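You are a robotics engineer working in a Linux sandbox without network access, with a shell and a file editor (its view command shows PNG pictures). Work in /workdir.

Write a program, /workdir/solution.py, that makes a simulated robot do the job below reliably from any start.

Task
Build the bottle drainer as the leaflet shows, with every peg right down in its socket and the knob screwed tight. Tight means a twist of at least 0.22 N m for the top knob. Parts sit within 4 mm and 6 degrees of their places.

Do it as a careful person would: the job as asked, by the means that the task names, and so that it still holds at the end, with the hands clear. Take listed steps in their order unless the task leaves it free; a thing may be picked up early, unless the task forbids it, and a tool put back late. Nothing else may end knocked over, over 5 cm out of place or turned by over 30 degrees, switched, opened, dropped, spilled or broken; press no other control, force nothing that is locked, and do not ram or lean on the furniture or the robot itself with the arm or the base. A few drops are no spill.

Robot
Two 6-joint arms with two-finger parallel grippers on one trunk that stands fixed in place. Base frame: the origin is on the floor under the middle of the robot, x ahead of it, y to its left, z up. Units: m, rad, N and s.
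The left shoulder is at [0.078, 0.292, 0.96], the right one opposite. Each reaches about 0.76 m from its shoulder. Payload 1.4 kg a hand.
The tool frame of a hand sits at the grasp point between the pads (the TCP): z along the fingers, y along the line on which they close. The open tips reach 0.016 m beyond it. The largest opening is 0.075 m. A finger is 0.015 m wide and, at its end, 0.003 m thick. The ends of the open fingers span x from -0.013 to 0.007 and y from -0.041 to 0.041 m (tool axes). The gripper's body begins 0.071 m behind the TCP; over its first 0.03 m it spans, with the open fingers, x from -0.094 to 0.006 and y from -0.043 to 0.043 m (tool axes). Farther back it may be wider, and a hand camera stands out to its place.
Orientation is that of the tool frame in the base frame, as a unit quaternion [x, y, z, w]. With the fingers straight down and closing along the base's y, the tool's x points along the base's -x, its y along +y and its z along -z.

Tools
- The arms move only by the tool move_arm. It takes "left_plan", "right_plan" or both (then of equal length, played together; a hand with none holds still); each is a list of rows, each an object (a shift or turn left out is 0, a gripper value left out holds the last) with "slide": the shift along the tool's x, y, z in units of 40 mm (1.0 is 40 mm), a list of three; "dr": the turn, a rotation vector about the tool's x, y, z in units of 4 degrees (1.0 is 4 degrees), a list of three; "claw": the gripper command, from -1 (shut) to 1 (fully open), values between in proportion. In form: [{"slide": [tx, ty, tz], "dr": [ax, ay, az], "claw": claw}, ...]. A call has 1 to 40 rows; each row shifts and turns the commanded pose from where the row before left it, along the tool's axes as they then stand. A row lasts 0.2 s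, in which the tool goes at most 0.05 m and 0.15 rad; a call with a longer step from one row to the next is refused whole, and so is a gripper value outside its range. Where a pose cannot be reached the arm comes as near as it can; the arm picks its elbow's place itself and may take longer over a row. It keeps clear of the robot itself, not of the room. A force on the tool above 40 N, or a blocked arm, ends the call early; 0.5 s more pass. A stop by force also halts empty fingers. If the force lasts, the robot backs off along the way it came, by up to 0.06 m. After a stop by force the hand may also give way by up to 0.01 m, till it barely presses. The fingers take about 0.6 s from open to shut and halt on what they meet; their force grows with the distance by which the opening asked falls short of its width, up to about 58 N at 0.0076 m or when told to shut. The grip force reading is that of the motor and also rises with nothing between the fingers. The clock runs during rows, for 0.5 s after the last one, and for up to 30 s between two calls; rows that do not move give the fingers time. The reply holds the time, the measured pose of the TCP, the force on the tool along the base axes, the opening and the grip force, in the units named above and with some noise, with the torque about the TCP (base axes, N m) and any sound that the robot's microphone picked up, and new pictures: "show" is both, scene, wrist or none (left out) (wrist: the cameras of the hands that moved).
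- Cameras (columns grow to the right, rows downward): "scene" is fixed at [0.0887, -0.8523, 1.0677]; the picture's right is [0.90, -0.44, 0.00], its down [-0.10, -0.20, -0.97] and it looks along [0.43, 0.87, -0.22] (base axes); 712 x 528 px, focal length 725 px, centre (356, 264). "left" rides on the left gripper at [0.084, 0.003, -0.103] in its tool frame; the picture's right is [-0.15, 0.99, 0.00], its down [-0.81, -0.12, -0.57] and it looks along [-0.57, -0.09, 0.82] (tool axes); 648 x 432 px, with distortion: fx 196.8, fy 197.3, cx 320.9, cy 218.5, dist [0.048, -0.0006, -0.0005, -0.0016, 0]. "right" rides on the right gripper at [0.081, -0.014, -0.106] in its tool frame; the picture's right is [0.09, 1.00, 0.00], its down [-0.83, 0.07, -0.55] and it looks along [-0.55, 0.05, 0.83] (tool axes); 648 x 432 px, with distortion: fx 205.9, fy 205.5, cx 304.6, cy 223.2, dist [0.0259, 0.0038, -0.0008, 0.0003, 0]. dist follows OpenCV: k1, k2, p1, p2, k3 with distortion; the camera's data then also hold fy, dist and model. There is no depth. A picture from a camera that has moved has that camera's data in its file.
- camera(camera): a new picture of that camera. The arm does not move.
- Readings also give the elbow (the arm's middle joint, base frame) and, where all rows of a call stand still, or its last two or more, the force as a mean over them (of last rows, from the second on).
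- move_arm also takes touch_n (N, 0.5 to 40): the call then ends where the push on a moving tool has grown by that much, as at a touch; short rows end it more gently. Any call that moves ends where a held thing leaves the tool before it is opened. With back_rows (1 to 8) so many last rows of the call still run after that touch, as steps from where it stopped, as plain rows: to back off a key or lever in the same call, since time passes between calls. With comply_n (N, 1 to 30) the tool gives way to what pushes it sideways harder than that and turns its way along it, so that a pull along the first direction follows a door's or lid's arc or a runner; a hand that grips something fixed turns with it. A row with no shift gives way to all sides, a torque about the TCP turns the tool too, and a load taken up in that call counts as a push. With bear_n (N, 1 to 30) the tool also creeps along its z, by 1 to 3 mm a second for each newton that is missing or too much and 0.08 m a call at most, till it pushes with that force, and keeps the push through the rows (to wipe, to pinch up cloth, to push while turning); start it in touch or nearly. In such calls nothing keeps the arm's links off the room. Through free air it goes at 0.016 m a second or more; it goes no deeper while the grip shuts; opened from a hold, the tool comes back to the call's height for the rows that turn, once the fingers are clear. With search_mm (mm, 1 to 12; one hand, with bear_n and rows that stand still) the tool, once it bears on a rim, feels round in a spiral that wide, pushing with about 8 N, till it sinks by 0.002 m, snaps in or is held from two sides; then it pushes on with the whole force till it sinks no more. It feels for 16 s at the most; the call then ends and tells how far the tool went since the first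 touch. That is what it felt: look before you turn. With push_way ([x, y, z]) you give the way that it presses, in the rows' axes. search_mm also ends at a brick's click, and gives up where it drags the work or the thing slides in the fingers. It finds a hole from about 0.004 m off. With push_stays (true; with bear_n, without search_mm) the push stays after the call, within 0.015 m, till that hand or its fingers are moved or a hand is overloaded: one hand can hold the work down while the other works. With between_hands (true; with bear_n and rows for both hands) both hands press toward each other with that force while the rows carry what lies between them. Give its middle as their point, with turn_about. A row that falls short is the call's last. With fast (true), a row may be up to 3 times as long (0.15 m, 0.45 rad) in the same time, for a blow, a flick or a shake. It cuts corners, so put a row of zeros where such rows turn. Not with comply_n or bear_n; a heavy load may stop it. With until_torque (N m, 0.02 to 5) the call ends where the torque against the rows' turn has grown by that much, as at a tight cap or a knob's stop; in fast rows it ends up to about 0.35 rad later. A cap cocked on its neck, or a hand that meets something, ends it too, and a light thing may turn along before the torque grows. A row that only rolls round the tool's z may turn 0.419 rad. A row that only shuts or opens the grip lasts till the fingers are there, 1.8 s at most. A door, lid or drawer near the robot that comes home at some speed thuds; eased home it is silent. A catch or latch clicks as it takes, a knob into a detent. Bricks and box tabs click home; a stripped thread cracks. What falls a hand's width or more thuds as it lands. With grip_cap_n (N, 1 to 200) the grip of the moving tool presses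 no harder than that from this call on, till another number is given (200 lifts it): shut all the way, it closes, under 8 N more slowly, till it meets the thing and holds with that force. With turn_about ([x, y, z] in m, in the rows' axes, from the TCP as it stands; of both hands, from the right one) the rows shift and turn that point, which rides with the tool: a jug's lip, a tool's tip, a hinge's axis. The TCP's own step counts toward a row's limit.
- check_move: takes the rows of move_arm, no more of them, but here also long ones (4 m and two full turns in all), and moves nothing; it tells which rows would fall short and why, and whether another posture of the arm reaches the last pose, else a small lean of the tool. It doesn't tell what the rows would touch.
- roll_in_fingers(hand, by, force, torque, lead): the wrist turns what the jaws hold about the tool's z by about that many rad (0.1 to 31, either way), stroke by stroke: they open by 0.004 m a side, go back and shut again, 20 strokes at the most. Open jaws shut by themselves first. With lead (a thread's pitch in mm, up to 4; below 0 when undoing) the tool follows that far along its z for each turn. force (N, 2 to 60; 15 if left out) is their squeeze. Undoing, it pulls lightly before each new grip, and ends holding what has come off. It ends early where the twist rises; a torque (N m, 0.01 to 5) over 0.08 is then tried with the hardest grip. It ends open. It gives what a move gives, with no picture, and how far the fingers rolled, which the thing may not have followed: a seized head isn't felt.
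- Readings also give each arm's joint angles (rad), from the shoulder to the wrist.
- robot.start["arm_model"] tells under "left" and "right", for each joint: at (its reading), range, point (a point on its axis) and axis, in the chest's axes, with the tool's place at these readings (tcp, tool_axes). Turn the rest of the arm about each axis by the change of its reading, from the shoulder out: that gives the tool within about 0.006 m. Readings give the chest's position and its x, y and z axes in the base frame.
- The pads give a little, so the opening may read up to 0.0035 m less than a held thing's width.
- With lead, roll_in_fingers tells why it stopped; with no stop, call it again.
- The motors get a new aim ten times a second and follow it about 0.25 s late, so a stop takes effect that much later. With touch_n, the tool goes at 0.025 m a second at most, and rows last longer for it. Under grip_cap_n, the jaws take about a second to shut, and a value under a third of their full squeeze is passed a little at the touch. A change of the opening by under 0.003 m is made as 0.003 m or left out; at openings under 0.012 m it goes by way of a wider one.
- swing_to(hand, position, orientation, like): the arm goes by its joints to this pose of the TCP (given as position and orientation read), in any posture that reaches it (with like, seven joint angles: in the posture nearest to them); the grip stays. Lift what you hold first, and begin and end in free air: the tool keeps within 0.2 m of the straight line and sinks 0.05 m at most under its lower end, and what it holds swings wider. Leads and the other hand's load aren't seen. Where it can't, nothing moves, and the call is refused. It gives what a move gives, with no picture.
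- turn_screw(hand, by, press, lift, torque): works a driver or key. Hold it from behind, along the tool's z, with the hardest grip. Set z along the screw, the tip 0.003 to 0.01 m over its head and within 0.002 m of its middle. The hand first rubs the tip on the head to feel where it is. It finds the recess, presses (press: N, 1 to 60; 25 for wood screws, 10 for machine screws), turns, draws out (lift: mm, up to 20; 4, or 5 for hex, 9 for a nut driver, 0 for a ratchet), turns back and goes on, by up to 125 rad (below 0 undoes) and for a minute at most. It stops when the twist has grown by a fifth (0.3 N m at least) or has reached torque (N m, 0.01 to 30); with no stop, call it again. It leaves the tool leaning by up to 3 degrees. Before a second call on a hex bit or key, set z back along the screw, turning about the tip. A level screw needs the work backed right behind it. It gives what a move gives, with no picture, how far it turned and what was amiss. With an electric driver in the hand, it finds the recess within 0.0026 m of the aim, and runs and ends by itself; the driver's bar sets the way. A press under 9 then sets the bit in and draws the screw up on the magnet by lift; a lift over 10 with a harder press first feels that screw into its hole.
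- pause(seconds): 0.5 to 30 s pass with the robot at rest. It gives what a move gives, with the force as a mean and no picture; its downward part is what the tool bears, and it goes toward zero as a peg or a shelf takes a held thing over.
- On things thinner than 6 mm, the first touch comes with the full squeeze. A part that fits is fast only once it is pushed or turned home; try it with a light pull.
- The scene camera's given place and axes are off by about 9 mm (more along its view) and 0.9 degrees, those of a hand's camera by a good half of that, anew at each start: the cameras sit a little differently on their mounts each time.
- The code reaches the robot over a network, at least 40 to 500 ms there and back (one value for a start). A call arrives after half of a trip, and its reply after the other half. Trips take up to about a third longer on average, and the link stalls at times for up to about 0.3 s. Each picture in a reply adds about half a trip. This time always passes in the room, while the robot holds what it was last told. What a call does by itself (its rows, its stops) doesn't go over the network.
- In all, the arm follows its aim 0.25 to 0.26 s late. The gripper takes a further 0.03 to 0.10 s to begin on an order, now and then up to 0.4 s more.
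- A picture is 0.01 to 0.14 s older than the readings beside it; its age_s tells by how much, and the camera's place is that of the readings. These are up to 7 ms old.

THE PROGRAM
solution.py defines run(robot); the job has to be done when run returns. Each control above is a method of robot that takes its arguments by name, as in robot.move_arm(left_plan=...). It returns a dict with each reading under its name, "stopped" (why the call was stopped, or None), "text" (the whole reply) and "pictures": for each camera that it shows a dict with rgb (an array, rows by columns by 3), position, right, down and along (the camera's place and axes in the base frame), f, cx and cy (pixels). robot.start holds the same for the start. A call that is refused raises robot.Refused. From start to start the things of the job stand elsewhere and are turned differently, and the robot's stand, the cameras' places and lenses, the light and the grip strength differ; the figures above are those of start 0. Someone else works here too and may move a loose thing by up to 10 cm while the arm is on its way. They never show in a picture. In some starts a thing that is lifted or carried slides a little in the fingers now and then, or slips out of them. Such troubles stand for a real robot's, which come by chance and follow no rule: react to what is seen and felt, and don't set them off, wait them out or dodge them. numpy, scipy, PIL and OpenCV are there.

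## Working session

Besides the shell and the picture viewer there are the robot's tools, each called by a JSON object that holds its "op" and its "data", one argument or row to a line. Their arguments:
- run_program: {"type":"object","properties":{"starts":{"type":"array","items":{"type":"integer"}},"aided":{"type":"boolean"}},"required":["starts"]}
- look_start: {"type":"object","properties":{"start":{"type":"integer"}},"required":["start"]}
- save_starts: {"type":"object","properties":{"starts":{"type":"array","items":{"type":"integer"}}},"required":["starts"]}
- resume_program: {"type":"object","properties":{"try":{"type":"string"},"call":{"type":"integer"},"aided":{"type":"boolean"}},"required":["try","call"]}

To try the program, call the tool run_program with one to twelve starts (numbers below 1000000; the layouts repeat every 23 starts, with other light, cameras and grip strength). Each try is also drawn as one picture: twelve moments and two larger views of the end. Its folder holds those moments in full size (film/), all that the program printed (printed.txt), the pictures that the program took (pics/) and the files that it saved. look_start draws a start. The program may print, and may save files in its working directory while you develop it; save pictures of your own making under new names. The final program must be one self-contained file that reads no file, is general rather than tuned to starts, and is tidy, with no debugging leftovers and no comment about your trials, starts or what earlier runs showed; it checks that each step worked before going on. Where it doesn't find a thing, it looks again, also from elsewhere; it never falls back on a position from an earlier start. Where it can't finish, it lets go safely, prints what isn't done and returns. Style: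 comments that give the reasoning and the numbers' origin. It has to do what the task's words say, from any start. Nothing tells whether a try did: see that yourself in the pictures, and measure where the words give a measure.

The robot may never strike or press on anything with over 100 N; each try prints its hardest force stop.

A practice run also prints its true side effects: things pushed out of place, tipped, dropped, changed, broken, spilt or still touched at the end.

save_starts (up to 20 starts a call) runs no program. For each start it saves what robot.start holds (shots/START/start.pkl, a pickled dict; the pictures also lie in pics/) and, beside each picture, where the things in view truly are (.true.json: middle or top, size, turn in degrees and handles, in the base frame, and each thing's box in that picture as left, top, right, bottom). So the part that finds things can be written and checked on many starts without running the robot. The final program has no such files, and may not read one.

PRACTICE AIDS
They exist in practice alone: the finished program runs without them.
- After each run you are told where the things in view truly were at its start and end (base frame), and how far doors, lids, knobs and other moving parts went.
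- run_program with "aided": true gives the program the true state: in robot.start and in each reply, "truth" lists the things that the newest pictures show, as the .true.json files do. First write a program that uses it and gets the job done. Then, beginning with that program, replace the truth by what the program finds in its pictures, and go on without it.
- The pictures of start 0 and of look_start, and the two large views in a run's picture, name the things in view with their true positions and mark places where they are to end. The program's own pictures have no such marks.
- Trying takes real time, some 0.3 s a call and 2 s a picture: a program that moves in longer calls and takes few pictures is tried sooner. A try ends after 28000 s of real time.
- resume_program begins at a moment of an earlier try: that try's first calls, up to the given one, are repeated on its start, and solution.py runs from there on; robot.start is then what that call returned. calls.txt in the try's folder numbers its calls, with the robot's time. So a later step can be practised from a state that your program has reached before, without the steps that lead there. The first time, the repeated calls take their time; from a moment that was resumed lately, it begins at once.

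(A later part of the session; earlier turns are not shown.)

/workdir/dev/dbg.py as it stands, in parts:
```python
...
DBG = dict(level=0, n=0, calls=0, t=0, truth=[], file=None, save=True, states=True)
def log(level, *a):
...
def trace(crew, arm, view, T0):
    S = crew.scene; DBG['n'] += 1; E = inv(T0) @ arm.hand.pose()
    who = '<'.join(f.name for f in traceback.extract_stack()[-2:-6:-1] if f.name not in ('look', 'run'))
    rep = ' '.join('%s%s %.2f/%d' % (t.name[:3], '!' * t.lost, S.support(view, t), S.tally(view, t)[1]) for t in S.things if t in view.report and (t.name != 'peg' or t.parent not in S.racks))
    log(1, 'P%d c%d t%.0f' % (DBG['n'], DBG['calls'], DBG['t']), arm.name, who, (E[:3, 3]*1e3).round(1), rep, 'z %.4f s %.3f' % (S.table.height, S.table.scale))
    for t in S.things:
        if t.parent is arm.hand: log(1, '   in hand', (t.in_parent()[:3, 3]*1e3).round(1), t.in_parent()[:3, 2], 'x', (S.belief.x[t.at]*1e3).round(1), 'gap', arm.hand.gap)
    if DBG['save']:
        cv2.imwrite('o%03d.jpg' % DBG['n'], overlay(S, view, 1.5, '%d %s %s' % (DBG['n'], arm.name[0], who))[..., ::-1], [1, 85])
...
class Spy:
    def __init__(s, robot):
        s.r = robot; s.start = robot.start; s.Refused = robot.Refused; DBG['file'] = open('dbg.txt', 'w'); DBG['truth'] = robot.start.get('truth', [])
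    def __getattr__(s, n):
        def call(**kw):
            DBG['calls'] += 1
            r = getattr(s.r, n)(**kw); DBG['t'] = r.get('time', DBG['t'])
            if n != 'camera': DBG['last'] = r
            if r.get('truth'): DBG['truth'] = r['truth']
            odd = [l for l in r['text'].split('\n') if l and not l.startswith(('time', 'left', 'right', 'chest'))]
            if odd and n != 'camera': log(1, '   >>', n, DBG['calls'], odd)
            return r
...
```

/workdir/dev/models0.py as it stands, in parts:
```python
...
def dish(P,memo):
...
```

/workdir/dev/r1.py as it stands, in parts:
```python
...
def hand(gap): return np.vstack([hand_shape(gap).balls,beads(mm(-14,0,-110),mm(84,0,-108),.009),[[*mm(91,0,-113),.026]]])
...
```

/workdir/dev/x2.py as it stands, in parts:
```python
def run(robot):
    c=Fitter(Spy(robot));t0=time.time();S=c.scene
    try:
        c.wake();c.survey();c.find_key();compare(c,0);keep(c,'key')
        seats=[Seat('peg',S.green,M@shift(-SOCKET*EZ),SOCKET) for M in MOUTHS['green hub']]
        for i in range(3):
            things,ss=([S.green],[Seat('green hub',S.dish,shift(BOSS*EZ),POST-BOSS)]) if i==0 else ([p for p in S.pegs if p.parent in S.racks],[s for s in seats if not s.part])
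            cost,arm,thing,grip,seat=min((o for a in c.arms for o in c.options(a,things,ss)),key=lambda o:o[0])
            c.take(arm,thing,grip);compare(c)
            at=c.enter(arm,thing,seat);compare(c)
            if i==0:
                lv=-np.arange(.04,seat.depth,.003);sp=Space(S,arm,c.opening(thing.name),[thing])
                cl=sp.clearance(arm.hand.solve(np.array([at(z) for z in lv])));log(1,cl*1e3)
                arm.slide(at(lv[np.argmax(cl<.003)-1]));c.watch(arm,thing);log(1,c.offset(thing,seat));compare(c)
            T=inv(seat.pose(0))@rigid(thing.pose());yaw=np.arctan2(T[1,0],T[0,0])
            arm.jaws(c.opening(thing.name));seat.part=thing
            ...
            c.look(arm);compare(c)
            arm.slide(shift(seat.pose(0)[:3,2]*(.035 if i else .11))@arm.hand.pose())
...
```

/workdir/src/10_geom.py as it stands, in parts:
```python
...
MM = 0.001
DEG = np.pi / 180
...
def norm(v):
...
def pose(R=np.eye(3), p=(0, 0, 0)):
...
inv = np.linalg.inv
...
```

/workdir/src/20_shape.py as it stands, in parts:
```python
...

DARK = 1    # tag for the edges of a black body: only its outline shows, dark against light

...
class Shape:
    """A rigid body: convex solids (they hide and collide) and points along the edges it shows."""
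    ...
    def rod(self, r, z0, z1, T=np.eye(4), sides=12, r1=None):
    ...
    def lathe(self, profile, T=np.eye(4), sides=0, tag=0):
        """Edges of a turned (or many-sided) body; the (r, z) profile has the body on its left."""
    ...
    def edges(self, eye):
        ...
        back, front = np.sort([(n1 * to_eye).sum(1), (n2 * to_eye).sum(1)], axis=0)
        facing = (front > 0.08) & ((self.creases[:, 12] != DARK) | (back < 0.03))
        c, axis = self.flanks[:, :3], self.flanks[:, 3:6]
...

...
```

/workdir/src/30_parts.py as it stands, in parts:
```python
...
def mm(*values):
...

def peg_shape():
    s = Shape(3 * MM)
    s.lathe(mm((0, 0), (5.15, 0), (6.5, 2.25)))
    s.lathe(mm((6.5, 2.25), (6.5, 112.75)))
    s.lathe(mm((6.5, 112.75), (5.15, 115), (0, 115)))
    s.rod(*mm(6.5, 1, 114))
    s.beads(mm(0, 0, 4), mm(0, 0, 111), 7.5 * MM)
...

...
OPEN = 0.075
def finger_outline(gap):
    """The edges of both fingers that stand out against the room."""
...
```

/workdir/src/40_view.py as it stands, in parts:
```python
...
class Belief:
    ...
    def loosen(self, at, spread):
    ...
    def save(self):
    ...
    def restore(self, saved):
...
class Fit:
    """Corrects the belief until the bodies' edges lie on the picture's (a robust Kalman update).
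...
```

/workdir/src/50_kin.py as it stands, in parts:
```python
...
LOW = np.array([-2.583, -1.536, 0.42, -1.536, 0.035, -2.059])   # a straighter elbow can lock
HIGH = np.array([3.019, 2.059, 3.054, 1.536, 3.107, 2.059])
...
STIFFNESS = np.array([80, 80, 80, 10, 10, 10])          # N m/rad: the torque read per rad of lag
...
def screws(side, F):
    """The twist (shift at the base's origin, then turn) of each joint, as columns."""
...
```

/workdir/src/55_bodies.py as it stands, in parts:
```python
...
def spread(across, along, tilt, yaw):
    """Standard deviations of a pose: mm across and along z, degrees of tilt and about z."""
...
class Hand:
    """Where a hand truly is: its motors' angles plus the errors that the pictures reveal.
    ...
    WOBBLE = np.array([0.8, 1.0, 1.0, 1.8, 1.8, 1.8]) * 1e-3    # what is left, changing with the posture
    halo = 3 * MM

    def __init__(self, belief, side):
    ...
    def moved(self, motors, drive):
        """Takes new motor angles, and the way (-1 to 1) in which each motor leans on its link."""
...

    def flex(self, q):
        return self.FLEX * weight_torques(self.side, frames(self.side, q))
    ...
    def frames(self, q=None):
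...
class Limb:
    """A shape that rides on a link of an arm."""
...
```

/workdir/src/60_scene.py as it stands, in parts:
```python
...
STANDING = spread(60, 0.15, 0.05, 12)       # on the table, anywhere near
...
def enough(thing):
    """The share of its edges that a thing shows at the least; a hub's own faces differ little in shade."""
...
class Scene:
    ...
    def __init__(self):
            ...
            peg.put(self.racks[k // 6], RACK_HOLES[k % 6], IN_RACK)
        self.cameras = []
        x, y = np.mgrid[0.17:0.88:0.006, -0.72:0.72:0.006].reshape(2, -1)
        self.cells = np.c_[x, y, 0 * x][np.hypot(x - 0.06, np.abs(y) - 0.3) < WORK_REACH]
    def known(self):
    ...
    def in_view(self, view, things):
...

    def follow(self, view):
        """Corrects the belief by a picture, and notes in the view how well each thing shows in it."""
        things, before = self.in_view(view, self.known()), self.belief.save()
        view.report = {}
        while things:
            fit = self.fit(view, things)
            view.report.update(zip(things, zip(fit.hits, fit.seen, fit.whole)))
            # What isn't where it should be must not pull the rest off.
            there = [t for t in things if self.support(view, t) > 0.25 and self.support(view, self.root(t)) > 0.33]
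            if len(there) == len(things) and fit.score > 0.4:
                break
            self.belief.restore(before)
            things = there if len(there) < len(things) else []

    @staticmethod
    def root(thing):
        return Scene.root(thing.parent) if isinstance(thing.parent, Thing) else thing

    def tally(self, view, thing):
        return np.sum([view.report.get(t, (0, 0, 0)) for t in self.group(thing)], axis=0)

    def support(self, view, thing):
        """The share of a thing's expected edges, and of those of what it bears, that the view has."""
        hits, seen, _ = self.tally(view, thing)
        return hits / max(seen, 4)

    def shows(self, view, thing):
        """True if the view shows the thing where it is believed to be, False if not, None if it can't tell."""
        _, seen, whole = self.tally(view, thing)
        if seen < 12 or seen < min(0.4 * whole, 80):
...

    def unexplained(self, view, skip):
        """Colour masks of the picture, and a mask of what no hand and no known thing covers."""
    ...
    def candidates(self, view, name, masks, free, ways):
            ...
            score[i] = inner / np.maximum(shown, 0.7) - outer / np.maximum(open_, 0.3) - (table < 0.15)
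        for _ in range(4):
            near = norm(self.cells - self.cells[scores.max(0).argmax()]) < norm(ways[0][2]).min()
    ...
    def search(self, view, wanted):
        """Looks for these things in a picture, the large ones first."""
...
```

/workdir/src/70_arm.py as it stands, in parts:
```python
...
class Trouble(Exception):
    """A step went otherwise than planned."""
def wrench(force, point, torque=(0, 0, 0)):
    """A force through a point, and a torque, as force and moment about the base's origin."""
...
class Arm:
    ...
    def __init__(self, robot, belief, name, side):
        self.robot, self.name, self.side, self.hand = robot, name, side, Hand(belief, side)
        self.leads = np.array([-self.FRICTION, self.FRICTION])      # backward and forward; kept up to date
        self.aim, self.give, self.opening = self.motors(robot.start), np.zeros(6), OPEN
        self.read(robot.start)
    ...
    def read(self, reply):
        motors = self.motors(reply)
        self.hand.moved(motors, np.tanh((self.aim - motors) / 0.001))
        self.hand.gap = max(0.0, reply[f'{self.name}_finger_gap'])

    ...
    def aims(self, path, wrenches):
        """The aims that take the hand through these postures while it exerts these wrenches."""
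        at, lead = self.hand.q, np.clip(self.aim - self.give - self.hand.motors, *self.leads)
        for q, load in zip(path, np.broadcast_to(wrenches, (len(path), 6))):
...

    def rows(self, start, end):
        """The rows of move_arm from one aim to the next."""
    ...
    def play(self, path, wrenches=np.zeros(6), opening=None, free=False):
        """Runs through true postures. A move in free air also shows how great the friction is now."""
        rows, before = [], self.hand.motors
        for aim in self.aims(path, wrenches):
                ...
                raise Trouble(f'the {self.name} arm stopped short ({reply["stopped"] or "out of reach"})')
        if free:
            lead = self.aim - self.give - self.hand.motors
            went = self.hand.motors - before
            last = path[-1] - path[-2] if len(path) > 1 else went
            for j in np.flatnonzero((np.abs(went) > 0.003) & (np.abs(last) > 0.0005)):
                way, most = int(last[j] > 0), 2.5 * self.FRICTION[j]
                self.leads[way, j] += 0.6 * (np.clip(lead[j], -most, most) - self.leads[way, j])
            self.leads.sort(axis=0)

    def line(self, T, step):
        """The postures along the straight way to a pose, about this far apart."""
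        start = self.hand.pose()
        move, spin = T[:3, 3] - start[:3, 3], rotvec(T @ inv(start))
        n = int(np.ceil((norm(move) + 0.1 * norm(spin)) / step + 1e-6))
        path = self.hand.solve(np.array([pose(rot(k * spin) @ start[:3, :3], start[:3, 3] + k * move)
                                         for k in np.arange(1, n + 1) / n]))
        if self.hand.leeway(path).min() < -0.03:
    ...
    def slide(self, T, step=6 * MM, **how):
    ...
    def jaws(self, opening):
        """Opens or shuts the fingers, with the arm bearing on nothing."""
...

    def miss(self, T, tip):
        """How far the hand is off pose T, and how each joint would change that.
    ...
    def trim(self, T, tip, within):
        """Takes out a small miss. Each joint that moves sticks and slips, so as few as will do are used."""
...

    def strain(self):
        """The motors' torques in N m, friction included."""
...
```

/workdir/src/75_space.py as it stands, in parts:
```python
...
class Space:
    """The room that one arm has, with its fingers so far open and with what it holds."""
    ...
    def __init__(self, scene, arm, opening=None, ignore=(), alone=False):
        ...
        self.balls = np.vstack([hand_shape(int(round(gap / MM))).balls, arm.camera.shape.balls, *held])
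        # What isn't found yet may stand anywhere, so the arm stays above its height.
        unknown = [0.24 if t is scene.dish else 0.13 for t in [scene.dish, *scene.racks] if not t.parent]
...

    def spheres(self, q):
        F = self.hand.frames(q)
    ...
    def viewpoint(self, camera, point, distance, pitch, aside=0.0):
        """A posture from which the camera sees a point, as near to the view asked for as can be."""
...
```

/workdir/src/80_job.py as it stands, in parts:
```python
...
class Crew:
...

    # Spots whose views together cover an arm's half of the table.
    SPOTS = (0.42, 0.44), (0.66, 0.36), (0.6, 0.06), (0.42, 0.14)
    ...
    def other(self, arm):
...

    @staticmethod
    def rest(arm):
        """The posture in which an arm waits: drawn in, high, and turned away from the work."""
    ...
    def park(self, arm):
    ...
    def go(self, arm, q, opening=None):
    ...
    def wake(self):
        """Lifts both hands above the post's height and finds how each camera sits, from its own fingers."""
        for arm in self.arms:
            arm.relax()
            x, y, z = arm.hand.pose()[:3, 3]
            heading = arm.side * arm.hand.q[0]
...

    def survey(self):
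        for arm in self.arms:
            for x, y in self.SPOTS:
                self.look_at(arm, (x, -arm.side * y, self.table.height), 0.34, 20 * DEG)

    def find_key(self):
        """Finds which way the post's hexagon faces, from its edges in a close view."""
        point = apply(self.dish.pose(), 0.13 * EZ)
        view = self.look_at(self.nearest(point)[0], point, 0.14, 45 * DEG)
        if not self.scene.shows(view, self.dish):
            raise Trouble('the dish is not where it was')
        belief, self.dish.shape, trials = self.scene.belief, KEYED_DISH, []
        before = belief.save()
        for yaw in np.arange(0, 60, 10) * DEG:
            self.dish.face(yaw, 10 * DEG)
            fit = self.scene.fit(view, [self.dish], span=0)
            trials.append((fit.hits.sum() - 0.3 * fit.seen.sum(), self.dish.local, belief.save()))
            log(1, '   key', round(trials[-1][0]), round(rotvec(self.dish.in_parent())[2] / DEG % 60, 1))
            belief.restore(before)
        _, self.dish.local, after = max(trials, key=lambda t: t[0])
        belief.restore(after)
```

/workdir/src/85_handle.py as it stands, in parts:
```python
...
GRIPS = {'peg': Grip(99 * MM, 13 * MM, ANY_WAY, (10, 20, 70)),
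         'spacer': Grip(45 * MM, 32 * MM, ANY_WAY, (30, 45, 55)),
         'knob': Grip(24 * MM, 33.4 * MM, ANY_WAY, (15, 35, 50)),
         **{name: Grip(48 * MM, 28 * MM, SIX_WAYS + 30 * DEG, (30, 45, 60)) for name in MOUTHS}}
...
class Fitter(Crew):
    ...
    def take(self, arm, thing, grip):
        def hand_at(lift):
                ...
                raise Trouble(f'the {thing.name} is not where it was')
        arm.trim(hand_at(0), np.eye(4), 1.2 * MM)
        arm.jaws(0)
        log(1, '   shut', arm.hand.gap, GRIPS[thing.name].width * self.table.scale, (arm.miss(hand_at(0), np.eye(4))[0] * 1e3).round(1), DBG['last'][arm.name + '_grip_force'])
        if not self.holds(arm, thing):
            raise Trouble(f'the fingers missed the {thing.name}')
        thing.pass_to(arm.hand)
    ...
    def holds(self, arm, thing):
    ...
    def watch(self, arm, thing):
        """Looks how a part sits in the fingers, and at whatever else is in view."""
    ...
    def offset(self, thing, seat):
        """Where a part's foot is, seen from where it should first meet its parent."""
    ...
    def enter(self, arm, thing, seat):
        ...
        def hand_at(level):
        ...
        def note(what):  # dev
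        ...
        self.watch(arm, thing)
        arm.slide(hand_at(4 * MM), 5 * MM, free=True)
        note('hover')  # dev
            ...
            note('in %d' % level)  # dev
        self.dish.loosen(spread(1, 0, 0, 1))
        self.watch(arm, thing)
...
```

View /workdir/dev/a.jpg

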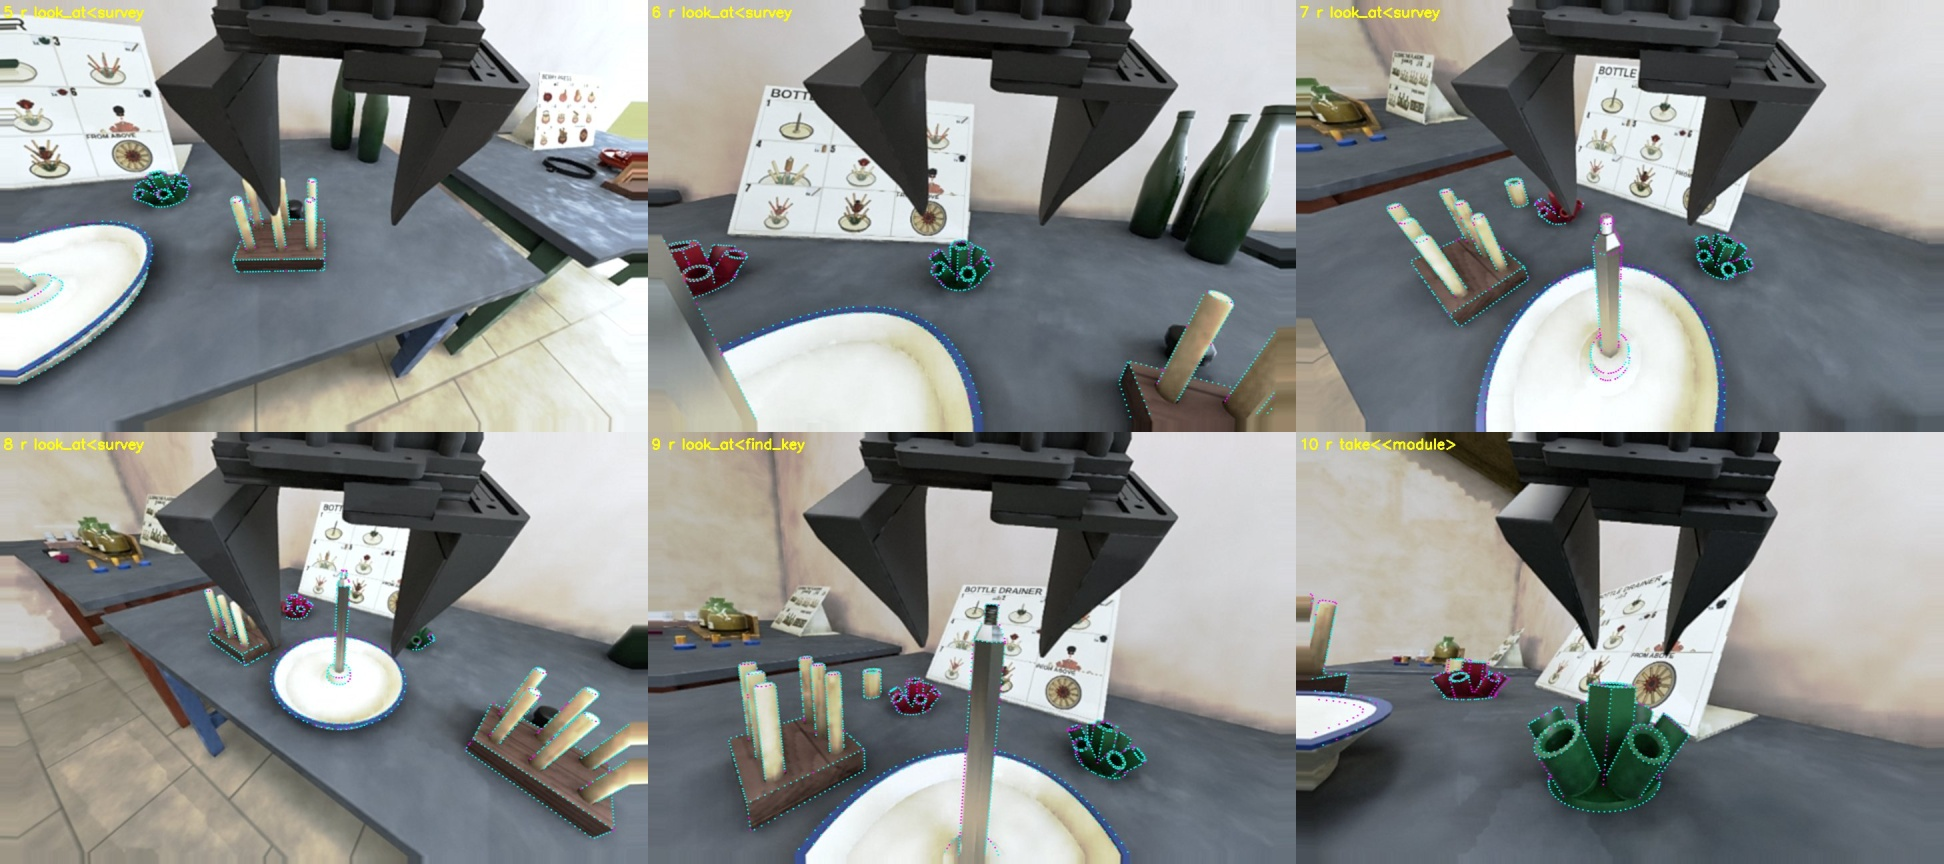

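```bash
cd /workdir && cat > dev/ed.py <<'E'
import glob
def edit(n,*pairs):
    p=glob.glob(f'/workdir/src/{n}*.py')[0] if n[0].isdigit() else '/workdir/dev/'+n;s=open(p).read()
    for a,b in zip(pairs[::2],pairs[1::2]):
        if isinstance(a,tuple):
            i=s.index(a[0]);j=s.index(a[1],i+1) if a[1] else len(s);s=s[:i]+b+s[j:]
        else:
            assert s.count(a)==1,(s.count(a),a);s=s.replace(a,b)
    open(p,'w').write(s)
E
cd dev && python - <<'E'
from ed import edit
edit('20',"DARK = 1    # tag for the edges of a black body: only its outline shows, dark against light",
"""SMOOTH = 1  # tag for a rounded edge, which shows only as part of the outline
DARK = 2    # the same on a black body: dark against light""",
"((self.creases[:, 12] != DARK) | (back < 0.03))","((self.creases[:, 12] == 0) | (back < 0.08))")
edit('30',("def peg_shape","    s.rod(*mm(6.5, 1, 114))"),'''def peg_shape():
    s = Shape(2 * MM)
    s.lathe(mm((0, 0), (5.15, 0), (6.5, 2.25), (6.5, 112.75), (5.15, 115), (0, 115)), tag=SMOOTH)
''')
edit('55',"    halo = 3 * MM\n","    halo = 1.5 * MM\n")
edit('60',("    def follow(","    @staticmethod\n    def root"),'''    def follow(self, view):
        """Corrects the belief by a picture, and notes in the view how well each thing shows in it.

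        Gives the amount of edge that fits.
        """
        things, before = self.in_view(view, self.known()), self.belief.save()
        view.report = {}
        while things:
            fit = self.fit(view, things)
            view.report.update(zip(things, zip(fit.hits, fit.seen, fit.whole)))
            # What isn't where it should be must not pull the rest off.
            there = [t for t in things if self.support(view, t) > 0.3 and self.support(view, self.root(t)) > 0.33]
            if len(there) == len(things) and fit.score > 0.4:
                return fit.hits.sum()
            self.belief.restore(before)
            things = there if len(there) < len(things) else []
        return 0.0

    def second_try(self, view, before, hits, loosen):
        """Fits a view again from an earlier belief with more doubt, and keeps that if it fits much better."""
        first, report = self.belief.save(), view.report
        self.belief.restore(before)
        loosen()
        if self.follow(view) < 1.08 * hits + 5:
            self.belief.restore(first)
            view.report = report
        log(1, '   second try', view.report is not report)

''',
("    def shows(","    def unexplained"),'''    def shows(self, view, thing, least=None):
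        """True if the view shows the thing where it is believed to be, False if not, None if it can't tell."""
        _, seen, whole = self.tally(view, thing)
        if seen < 12 or seen < min(0.4 * whole, 80):
            return None
        return bool(self.support(view, thing) > (least or enough(thing)))

    def update(self, view):
        """Follows the known things in a picture and searches it for those that are missing."""
        standing = [t for t in self.things if t.parent is self.table]
        for thing in standing:
            thing.loosen(spread(0.2, 0, 0, 0.1))       # so that an early error doesn't stay for good
        before, hits = self.belief.save(), self.follow(view)
        found, expected, _ = sum((self.tally(view, t) for t in standing), np.zeros(3))
        if found < 0.55 * expected:
            self.second_try(view, before, hits, view.camera.hand.loosen)
        for thing in standing:
            if self.shows(view, thing) is not None:
                thing.lost = not self.shows(view, thing, 0.3)
        self.search(view, [t for t in self.things if not t.parent
                           or t in standing and (t.lost or self.shows(view, t) is False)])

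''')
edit('55',"    def flex(self, q):",'''    def loosen(self):
        self.belief.loosen(self.wobble, np.diag(6 * self.WOBBLE))

    def flex(self, q):''')
edit('70',
("        self.leads = np.array([-self.FRICTION","        self.aim, self.give, self.opening"),'''        # How far each aim has to lead: a bias, and friction either way. Both change with posture and load.
        self.lead = np.c_[np.zeros(6), self.FRICTION]
        self.doubt = self.FRICTION[:, None, None] ** 2 * np.diag([0.25, 0.1])
''',
("        self.hand.moved(motors, np.tanh","        self.hand.gap ="),'''        way = min(1, norm(motors - self.hand.motors))
        self.doubt += way * self.FRICTION[:, None, None] ** 2 * np.diag([0.25, 0.04])
        self.hand.moved(motors, np.tanh((self.aim - motors) / 0.002))
''',
("        at, lead = self.hand.q, np.clip","    def rows("),'''        back, forth = (self.lead @ [[1, 1], [-1, 1]]).T
        at, lead = self.hand.q, np.clip(self.aim - self.give - self.hand.motors, back, forth)
        for q, load in zip(path, np.broadcast_to(wrenches, (len(path), 6))):
            wanted = np.where(q > at, forth, back)
            at, lead = q, wanted + (lead - wanted) * np.exp(-np.abs(q - at) / 0.001)
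            self.give = load @ screws(self.side, frames(self.side, q)) / STIFFNESS
            ahead, motors = lead + self.give, q - self.hand.error
            aim = motors - self.hand.flex(motors) + Hand.PLAY * np.tanh(ahead / 0.002) + ahead
            yield np.clip(aim, LOW - [0, 0, 0.1, 0, 0, 0] + 0.008, HIGH - 0.008)

''',
("        if free:\n            lead","    def line("),'''        if free:
            last = path[-1] - path[max(0, len(path) - 4)]
            self.learn(np.sign(last) * (np.abs(last) > 0.003))

    def learn(self, ways):
        """Updates the leads (a Kalman filter for each joint) after a free move that ended going these ways."""
        lag = self.aim - self.give - self.hand.motors
        log(3, 'LAG', self.side, *self.hand.motors.round(3), *ways, *(lag * 1e3).round(1), self.hand.gap, *((self.lead[:, 0] + ways * self.lead[:, 1]) * 1e3).round(1))
        for j in np.flatnonzero(ways):
            h, most = np.array([1, ways[j]]), 2 * self.FRICTION[j]
            gain = self.doubt[j] @ h / (h @ self.doubt[j] @ h + 0.002 ** 2)
            self.lead[j] += gain * np.clip(lag[j] - h @ self.lead[j], -most, most)
            self.lead[j, 1] = np.clip(self.lead[j, 1], most / 6, most)
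            self.doubt[j] -= np.outer(gain, h @ self.doubt[j])

''',
"rows, before = [], self.hand.motors","rows = []",
("    def miss(","    def strain"),'')
edit('75',("        # What isn't found yet","    def spheres"),'''        # Until the table has been surveyed, the arm stays above the height of the post.
        self.floor = scene.table.height + (0 if scene.surveyed else 0.245)

''')
edit('60',"        self.cameras = []\n","        self.cameras, self.surveyed = [], False\n")
edit('80',("        for arm in self.arms:\n            self.park(arm)\n            fit","    def find_key"),'''
    def survey(self):
        """Looks over the whole table from above. This also measures the errors of arms and cameras."""
        scene, fingers, taken = self.scene, finger_outline(OPEN), []
        prior = scene.belief.P.copy()
        for arm in self.arms:
            self.park(self.other(arm))
            for x, y, pitch, aside in self.SURVEY:
                point = np.array([x, -arm.side * y, self.table.height])
                self.go(arm, Space(scene, arm).viewpoint(arm.camera, point, 0.36, pitch * DEG, arm.side * aside * DEG))
                view = arm.view()
                T0 = arm.hand.pose()  # dev
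                Fit(scene.belief, view, [Limb(arm.hand, 6, fingers)], [])
                scene.update(view)
                trace(self, arm, view, T0)
                taken.append((arm, view, [(a.hand.motors, a.hand.drive) for a in self.arms]))
        # The first pictures were fitted from poor guesses; go through them all again from the good one.
        scene.belief.P = prior
        for thing in scene.things:
            if thing.parent is self.table:
                thing.loosen(STANDING)
        for arm, view, postures in taken:
            for a, posture in zip(self.arms, postures):
                a.hand.moved(*posture)
            T0 = arm.hand.pose()  # dev
            fit = Fit(scene.belief, view, [Limb(arm.hand, 6, fingers)], [])
            log(2, '   fingers', round(fit.score, 2), (scene.belief.x[arm.camera.at] * 1e3).round(1))
            scene.update(view)
            trace(self, arm, view, T0)
        scene.surveyed = all(t.parent for t in [self.dish, *scene.racks])

''',
("    # Spots whose views","    def __init__"),'''    # Views that together cover an arm's half of the table: x, y, the hand's pitch and its turn aside.
    SURVEY = (0.42, 0.42, 10, 0), (0.62, 0.46, 20, -30), (0.68, 0.2, 50, 25), (0.6, 0.04, 20, 0), (0.42, 0.12, 15, -25)

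''',
"height and finds how each camera sits, from its own fingers.","height.")
edit('85',("        arm.trim(hand_at(0), np.eye(4)","        if not self.holds(arm, thing):\n            raise Trouble(f'the fingers missed"),'''        for _ in range(3):
            log(1, '   at grasp', ((inv(hand_at(0)) @ arm.hand.pose())[:3, 3] * 1e3).round(1))
            if norm((hand_at(0) - arm.hand.pose())[:3, 3] * [1, 1, 0.6]) < 2.2 * MM:
                break
            arm.slide(hand_at(12 * MM), 4 * MM, free=True)
            arm.slide(hand_at(0), 3 * MM, free=True)
        arm.jaws(0)
        log(1, '   shut', arm.hand.gap, GRIPS[thing.name].width * self.table.scale)
''',
("        arm.slide(hand_at(4 * MM), 5 * MM","        self.dish.loosen"),'''        note('at 30')  # dev
        arm.slide(hand_at(12 * MM), 4 * MM, free=True)
        self.watch(arm, thing)
        note('at 12')  # dev
        for _ in range(5):
            arm.slide(hand_at(3 * MM), 2.5 * MM, free=True)
            note('at 3')  # dev
            if norm(self.offset(thing, seat)[:2]) < 1.5 * MM:
                for k in range(5):
                    level = self.offset(thing, seat)[2]
                    arm.slide(hand_at(min(level, 0) - 7 * MM), 2.5 * MM)
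                    note('in')  # dev
                    if not -9 * MM < self.offset(thing, seat)[2] < min(level, 0) - 1.5 * MM:
                        break
                if self.offset(thing, seat)[2] < -6 * MM:
                    break
            arm.slide(hand_at(12 * MM), 4 * MM, free=True)
''')
edit('dbg.py',"            if n != 'camera': DBG['last'] = r\n","""            if n != 'camera': DBG['last'] = r
            with open('calls.pkl', 'ab') as f: pickle.dump((n, {**r, 'pictures': {c: {k: v for k, v in p.items() if k != 'rgb'} for c, p in (r.get('pictures') or {}).items()}}), f)
""","DBG['truth'] = robot.start.get('truth', [])\n","DBG['truth'] = robot.start.get('truth', [])\n        with open('calls.pkl', 'wb') as f: pickle.dump(('start', {**s.start, 'pictures': {c: {k: v for k, v in p.items() if k != 'rgb'} for c, p in (s.start.get('pictures') or {}).items()}}), f)\n",
"not in ('look', 'run'))","not in ('look', 'run', '<module>', '_run_code'))")
edit('x2.py',"            T=inv(seat.pose(0))","""            else:
                ax=seat.pose(0)[:3,2];W=lambda f:wrench(-f*ax,seat.pose(0)[:3,3])
                arm.slide(at(-.024),3*MM,wrenches=W(3));log(1,'push',c.offset(thing,seat)*1e3,(arm.aim-arm.hand.motors)*1e3)
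                for f in (5,8,12,16,22,28):
                    arm.slide(at(c.offset(thing,seat)[2]-.003),1*MM,wrenches=W(f));log(1,'push',f,c.offset(thing,seat)*1e3,DBG['last'][arm.name+'_ft_force']@seat.pose(0)[:3,:3])
                arm.play([arm.hand.q]*2);c.watch(arm,thing);log(1,c.offset(thing,seat)*1e3)
            T=inv(seat.pose(0))""","range(3)","range(4)")
E
cd .. && python dev/build.py dev dev/x2.py
```

```text
1738 lines
```

{"op": "run_program", "data": {
  "starts": [0,1,2],
  "aided": true
}}

```text
start 0: the program ran to its end; ended at 394 s after 153 calls; force stops 0; side effects: the hand isn't clear of bt peg1; picture: runs/013_start0/film.png
truly, at the start (base frame, m): drip dish middle [0.528, 0.068, 0.821], turned 103.0 degrees; green hub middle [0.663, 0.302, 0.745], turned 139.0 degrees; red hub middle [0.385, -0.205, 0.745], turned -156.0 degrees; drainer peg middle [0.457, 0.347, 0.781], turned 25.0 degrees; drainer peg middle [0.505, 0.364, 0.781], turned 122.0 degrees; drainer peg middle [0.472, 0.304, 0.781], turned -92.0 degrees; drainer peg middle [0.521, 0.321, 0.781], turned 155.0 degrees; drainer peg middle [0.488, 0.26, 0.781], turned -114.0 degrees; drainer peg middle [0.536, 0.277, 0.781], turned 56.0 degrees; drainer peg middle [0.503, -0.199, 0.781], turned 107.0 degrees; drainer peg middle [0.553, -0.21, 0.781], turned 155.0 degrees; drainer peg middle [0.494, -0.244, 0.781], turned -107.0 degrees; drainer peg middle [0.544, -0.255, 0.781], turned 65.0 degrees; drainer peg middle [0.484, -0.289, 0.781], turned 137.0 degrees; drainer peg middle [0.534, -0.3, 0.781], turned 88.0 degrees; wooden spacer middle [0.733, -0.239, 0.745], turned 170.0 degrees
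truly, at the end (base frame, m): drip dish middle [0.529, 0.068, 0.821], turned 103.0 degrees; green hub middle [0.529, 0.068, 0.776], turned 45.0 degrees; red hub middle [0.385, -0.205, 0.745], turned -156.0 degrees; drainer peg middle [0.527, 0.145, 0.822], turned 131.0 degrees; drainer peg middle [0.471, 0.084, 0.807], turned 86.0 degrees; drainer peg middle [0.472, 0.304, 0.781], turned -92.0 degrees; drainer peg middle [0.52, 0.321, 0.781], turned 155.0 degrees; drainer peg middle [0.488, 0.26, 0.781], turned -114.0 degrees; drainer peg middle [0.536, 0.278, 0.781], turned 56.0 degrees; drainer peg middle [0.503, -0.199, 0.781], turned 107.0 degrees; drainer peg middle [0.553, -0.21, 0.781], turned 155.0 degrees; drainer peg middle [0.493, -0.244, 0.781], turned -107.0 degrees; drainer peg middle [0.543, -0.255, 0.781], turned 65.0 degrees; drainer peg middle [0.487, 0.026, 0.807], turned 173.0 degrees; drainer peg middle [0.533, -0.3, 0.781], turned 88.0 degrees; wooden spacer middle [0.733, -0.239, 0.745], turned 170.0 degrees
   vs truth dis [ 4.2 -1.9  0.5] -0.4; gre [ 3.2 -2.7  0.5] -2.9; red [ 3.3 -1.1  0.5] -1.5; spa [ 3.3 -3.4  0.7]
seated [-0.11  -0.154  0.396  3.644  7.112  9.913]
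seated [ 0.079  0.025 -1.257  2.931 -0.399  0.   ]
seated [ 0.055 -0.078  0.968 -6.952  7.035  0.   ]
seated [-0.105  0.06  -1.466 -8.215 11.367  0.   ]
real 467.86841797828674 40.013674095

start 1: the program ran to its end; ended at 425 s after 162 calls; force stops 0; side effects: none; picture: runs/013_start1/film.png
truly, at the start (base frame, m): drip dish middle [0.518, -0.08, 0.823], turned -175.0 degrees; green hub middle [0.738, -0.171, 0.747], turned 77.0 degrees; red hub middle [0.708, 0.171, 0.747], turned 151.0 degrees; drainer peg middle [0.5, 0.217, 0.783], turned 154.0 degrees; drainer peg middle [0.551, 0.21, 0.783], turned -76.0 degrees; drainer peg middle [0.493, 0.172, 0.783], turned 173.0 degrees; drainer peg middle [0.544, 0.164, 0.783], turned 94.0 degrees; drainer peg middle [0.486, 0.126, 0.783], turned -8.0 degrees; drainer peg middle [0.537, 0.118, 0.783], turned 92.0 degrees; drainer peg middle [0.505, -0.33, 0.783], turned 147.0 degrees; drainer peg middle [0.554, -0.346, 0.783], turned -144.0 degrees; drainer peg middle [0.491, -0.374, 0.783], turned 162.0 degrees; drainer peg middle [0.54, -0.39, 0.783], turned -81.0 degrees; drainer peg middle [0.477, -0.419, 0.783], turned 17.0 degrees; drainer peg middle [0.526, -0.434, 0.783], turned -61.0 degrees; wooden spacer middle [0.695, 0.285, 0.747], turned -108.0 degrees
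truly, at the end (base frame, m): drip dish middle [0.519, -0.08, 0.823], turned -175.0 degrees; green hub middle [0.579, -0.054, 0.758], turned 54.0 degrees; red hub middle [0.708, 0.171, 0.747], turned 151.0 degrees; drainer peg middle [0.5, 0.217, 0.783], turned 154.0 degrees; drainer peg middle [0.476, -0.002, 0.75], turned -157.0 degrees; drainer peg middle [0.493, 0.172, 0.783], turned 173.0 degrees; drainer peg middle [0.544, 0.164, 0.783], turned 94.0 degrees; drainer peg middle [0.486, 0.126, 0.783], turned -8.0 degrees; drainer peg middle [0.537, 0.118, 0.783], turned 92.0 degrees; drainer peg middle [0.505, -0.33, 0.783], turned 147.0 degrees; drainer peg middle [0.554, -0.346, 0.783], turned -144.0 degrees; drainer peg middle [0.502, -0.123, 0.735], turned 32.0 degrees; drainer peg middle [0.54, -0.39, 0.783], turned -81.0 degrees; drainer peg middle [0.436, -0.101, 0.748], turned 121.0 degrees; drainer peg middle [0.525, -0.434, 0.783], turned -62.0 degrees; wooden spacer middle [0.695, 0.285, 0.747], turned -108.0 degrees
   vs truth dis [-0.7 -6.9  0.9] -1.5; gre [ -0.7 -10.   -0.2] -3.2; red [ 4.4 -7.1 -0.3] -1.9; spa [ 6.2 -6.   0. ]
seated [0. 0. 0. 0. 0. 0.]
seated [  0.327   0.279  -0.513   7.344 -28.345   0.   ]
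seated [-0.113  0.232  0.335 -3.166  7.806  0.   ]
seated [ -0.018   0.002  -0.936 -11.856  -1.6     0.   ]
real 531.4223213195801 70.552191042

start 2: the program ran to its end; ended at 366 s after 162 calls; force stops 0; side effects: the hand isn't clear of bt peg2; picture: runs/013_start2/film.png
truly, at the start (base frame, m): drip dish middle [0.556, 0.007, 0.829], turned -116.0 degrees; green hub middle [0.638, -0.206, 0.749], turned 43.0 degrees; red hub middle [0.648, 0.182, 0.749], turned -68.0 degrees; drainer peg middle [0.433, 0.295, 0.787], turned -148.0 degrees; drainer peg middle [0.487, 0.294, 0.787], turned 114.0 degrees; drainer peg middle [0.432, 0.247, 0.787], turned -175.0 degrees; drainer peg middle [0.486, 0.246, 0.787], turned 117.0 degrees; drainer peg middle [0.431, 0.198, 0.787], turned 33.0 degrees; drainer peg middle [0.485, 0.197, 0.787], turned 51.0 degrees; drainer peg middle [0.456, -0.17, 0.787], turned 16.0 degrees; drainer peg middle [0.506, -0.19, 0.787], turned -23.0 degrees; drainer peg middle [0.438, -0.215, 0.787], turned -133.0 degrees; drainer peg middle [0.489, -0.235, 0.787], turned 2.0 degrees; drainer peg middle [0.421, -0.26, 0.787], turned 99.0 degrees; drainer peg middle [0.471, -0.28, 0.787], turned 19.0 degrees; wooden spacer middle [0.723, -0.314, 0.749], turned 106.0 degrees
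truly, at the end (base frame, m): drip dish middle [0.556, 0.007, 0.829], turned -116.0 degrees; green hub middle [0.556, 0.007, 0.781], turned -2.0 degrees; red hub middle [0.648, 0.182, 0.749], turned -68.0 degrees; drainer peg middle [0.433, 0.295, 0.787], turned -148.0 degrees; drainer peg middle [0.527, 0.063, 0.814], turned 111.0 degrees; drainer peg middle [0.432, 0.247, 0.787], turned -175.0 degrees; drainer peg middle [0.486, 0.246, 0.787], turned 117.0 degrees; drainer peg middle [0.431, 0.198, 0.787], turned 33.0 degrees; drainer peg middle [0.485, 0.197, 0.787], turned 51.0 degrees; drainer peg middle [0.491, 0.009, 0.816], turned -3.0 degrees; drainer peg middle [0.914, -0.231, 0.726], turned -15.0 degrees; drainer peg middle [0.437, -0.215, 0.787], turned -132.0 degrees; drainer peg middle [0.488, -0.234, 0.787], turned 2.0 degrees; drainer peg middle [0.42, -0.261, 0.787], turned 99.0 degrees; drainer peg middle [0.47, -0.28, 0.787], turned 19.0 degrees; wooden spacer middle [0.723, -0.314, 0.749], turned 106.0 degrees
   vs truth dis [-6.8 -3.5  4. ] 0.6; gre [-7.4 -5.4  3.5] -0.2; red [-5.1 -4.6  3.6] -0.4; spa [-8.8 -6.7  3.9]
seated [-0.117 -0.203  0.648 -2.092  1.069 22.011]
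seated [-0.053  0.099 -0.538  2.205  4.493  0.   ]
seated [0. 0. 0. 0. 0. 0.]
seated [-0.133 -0.404 -2.159  2.558  9.821  0.   ]
real 480.9016664028168 46.03289159
```

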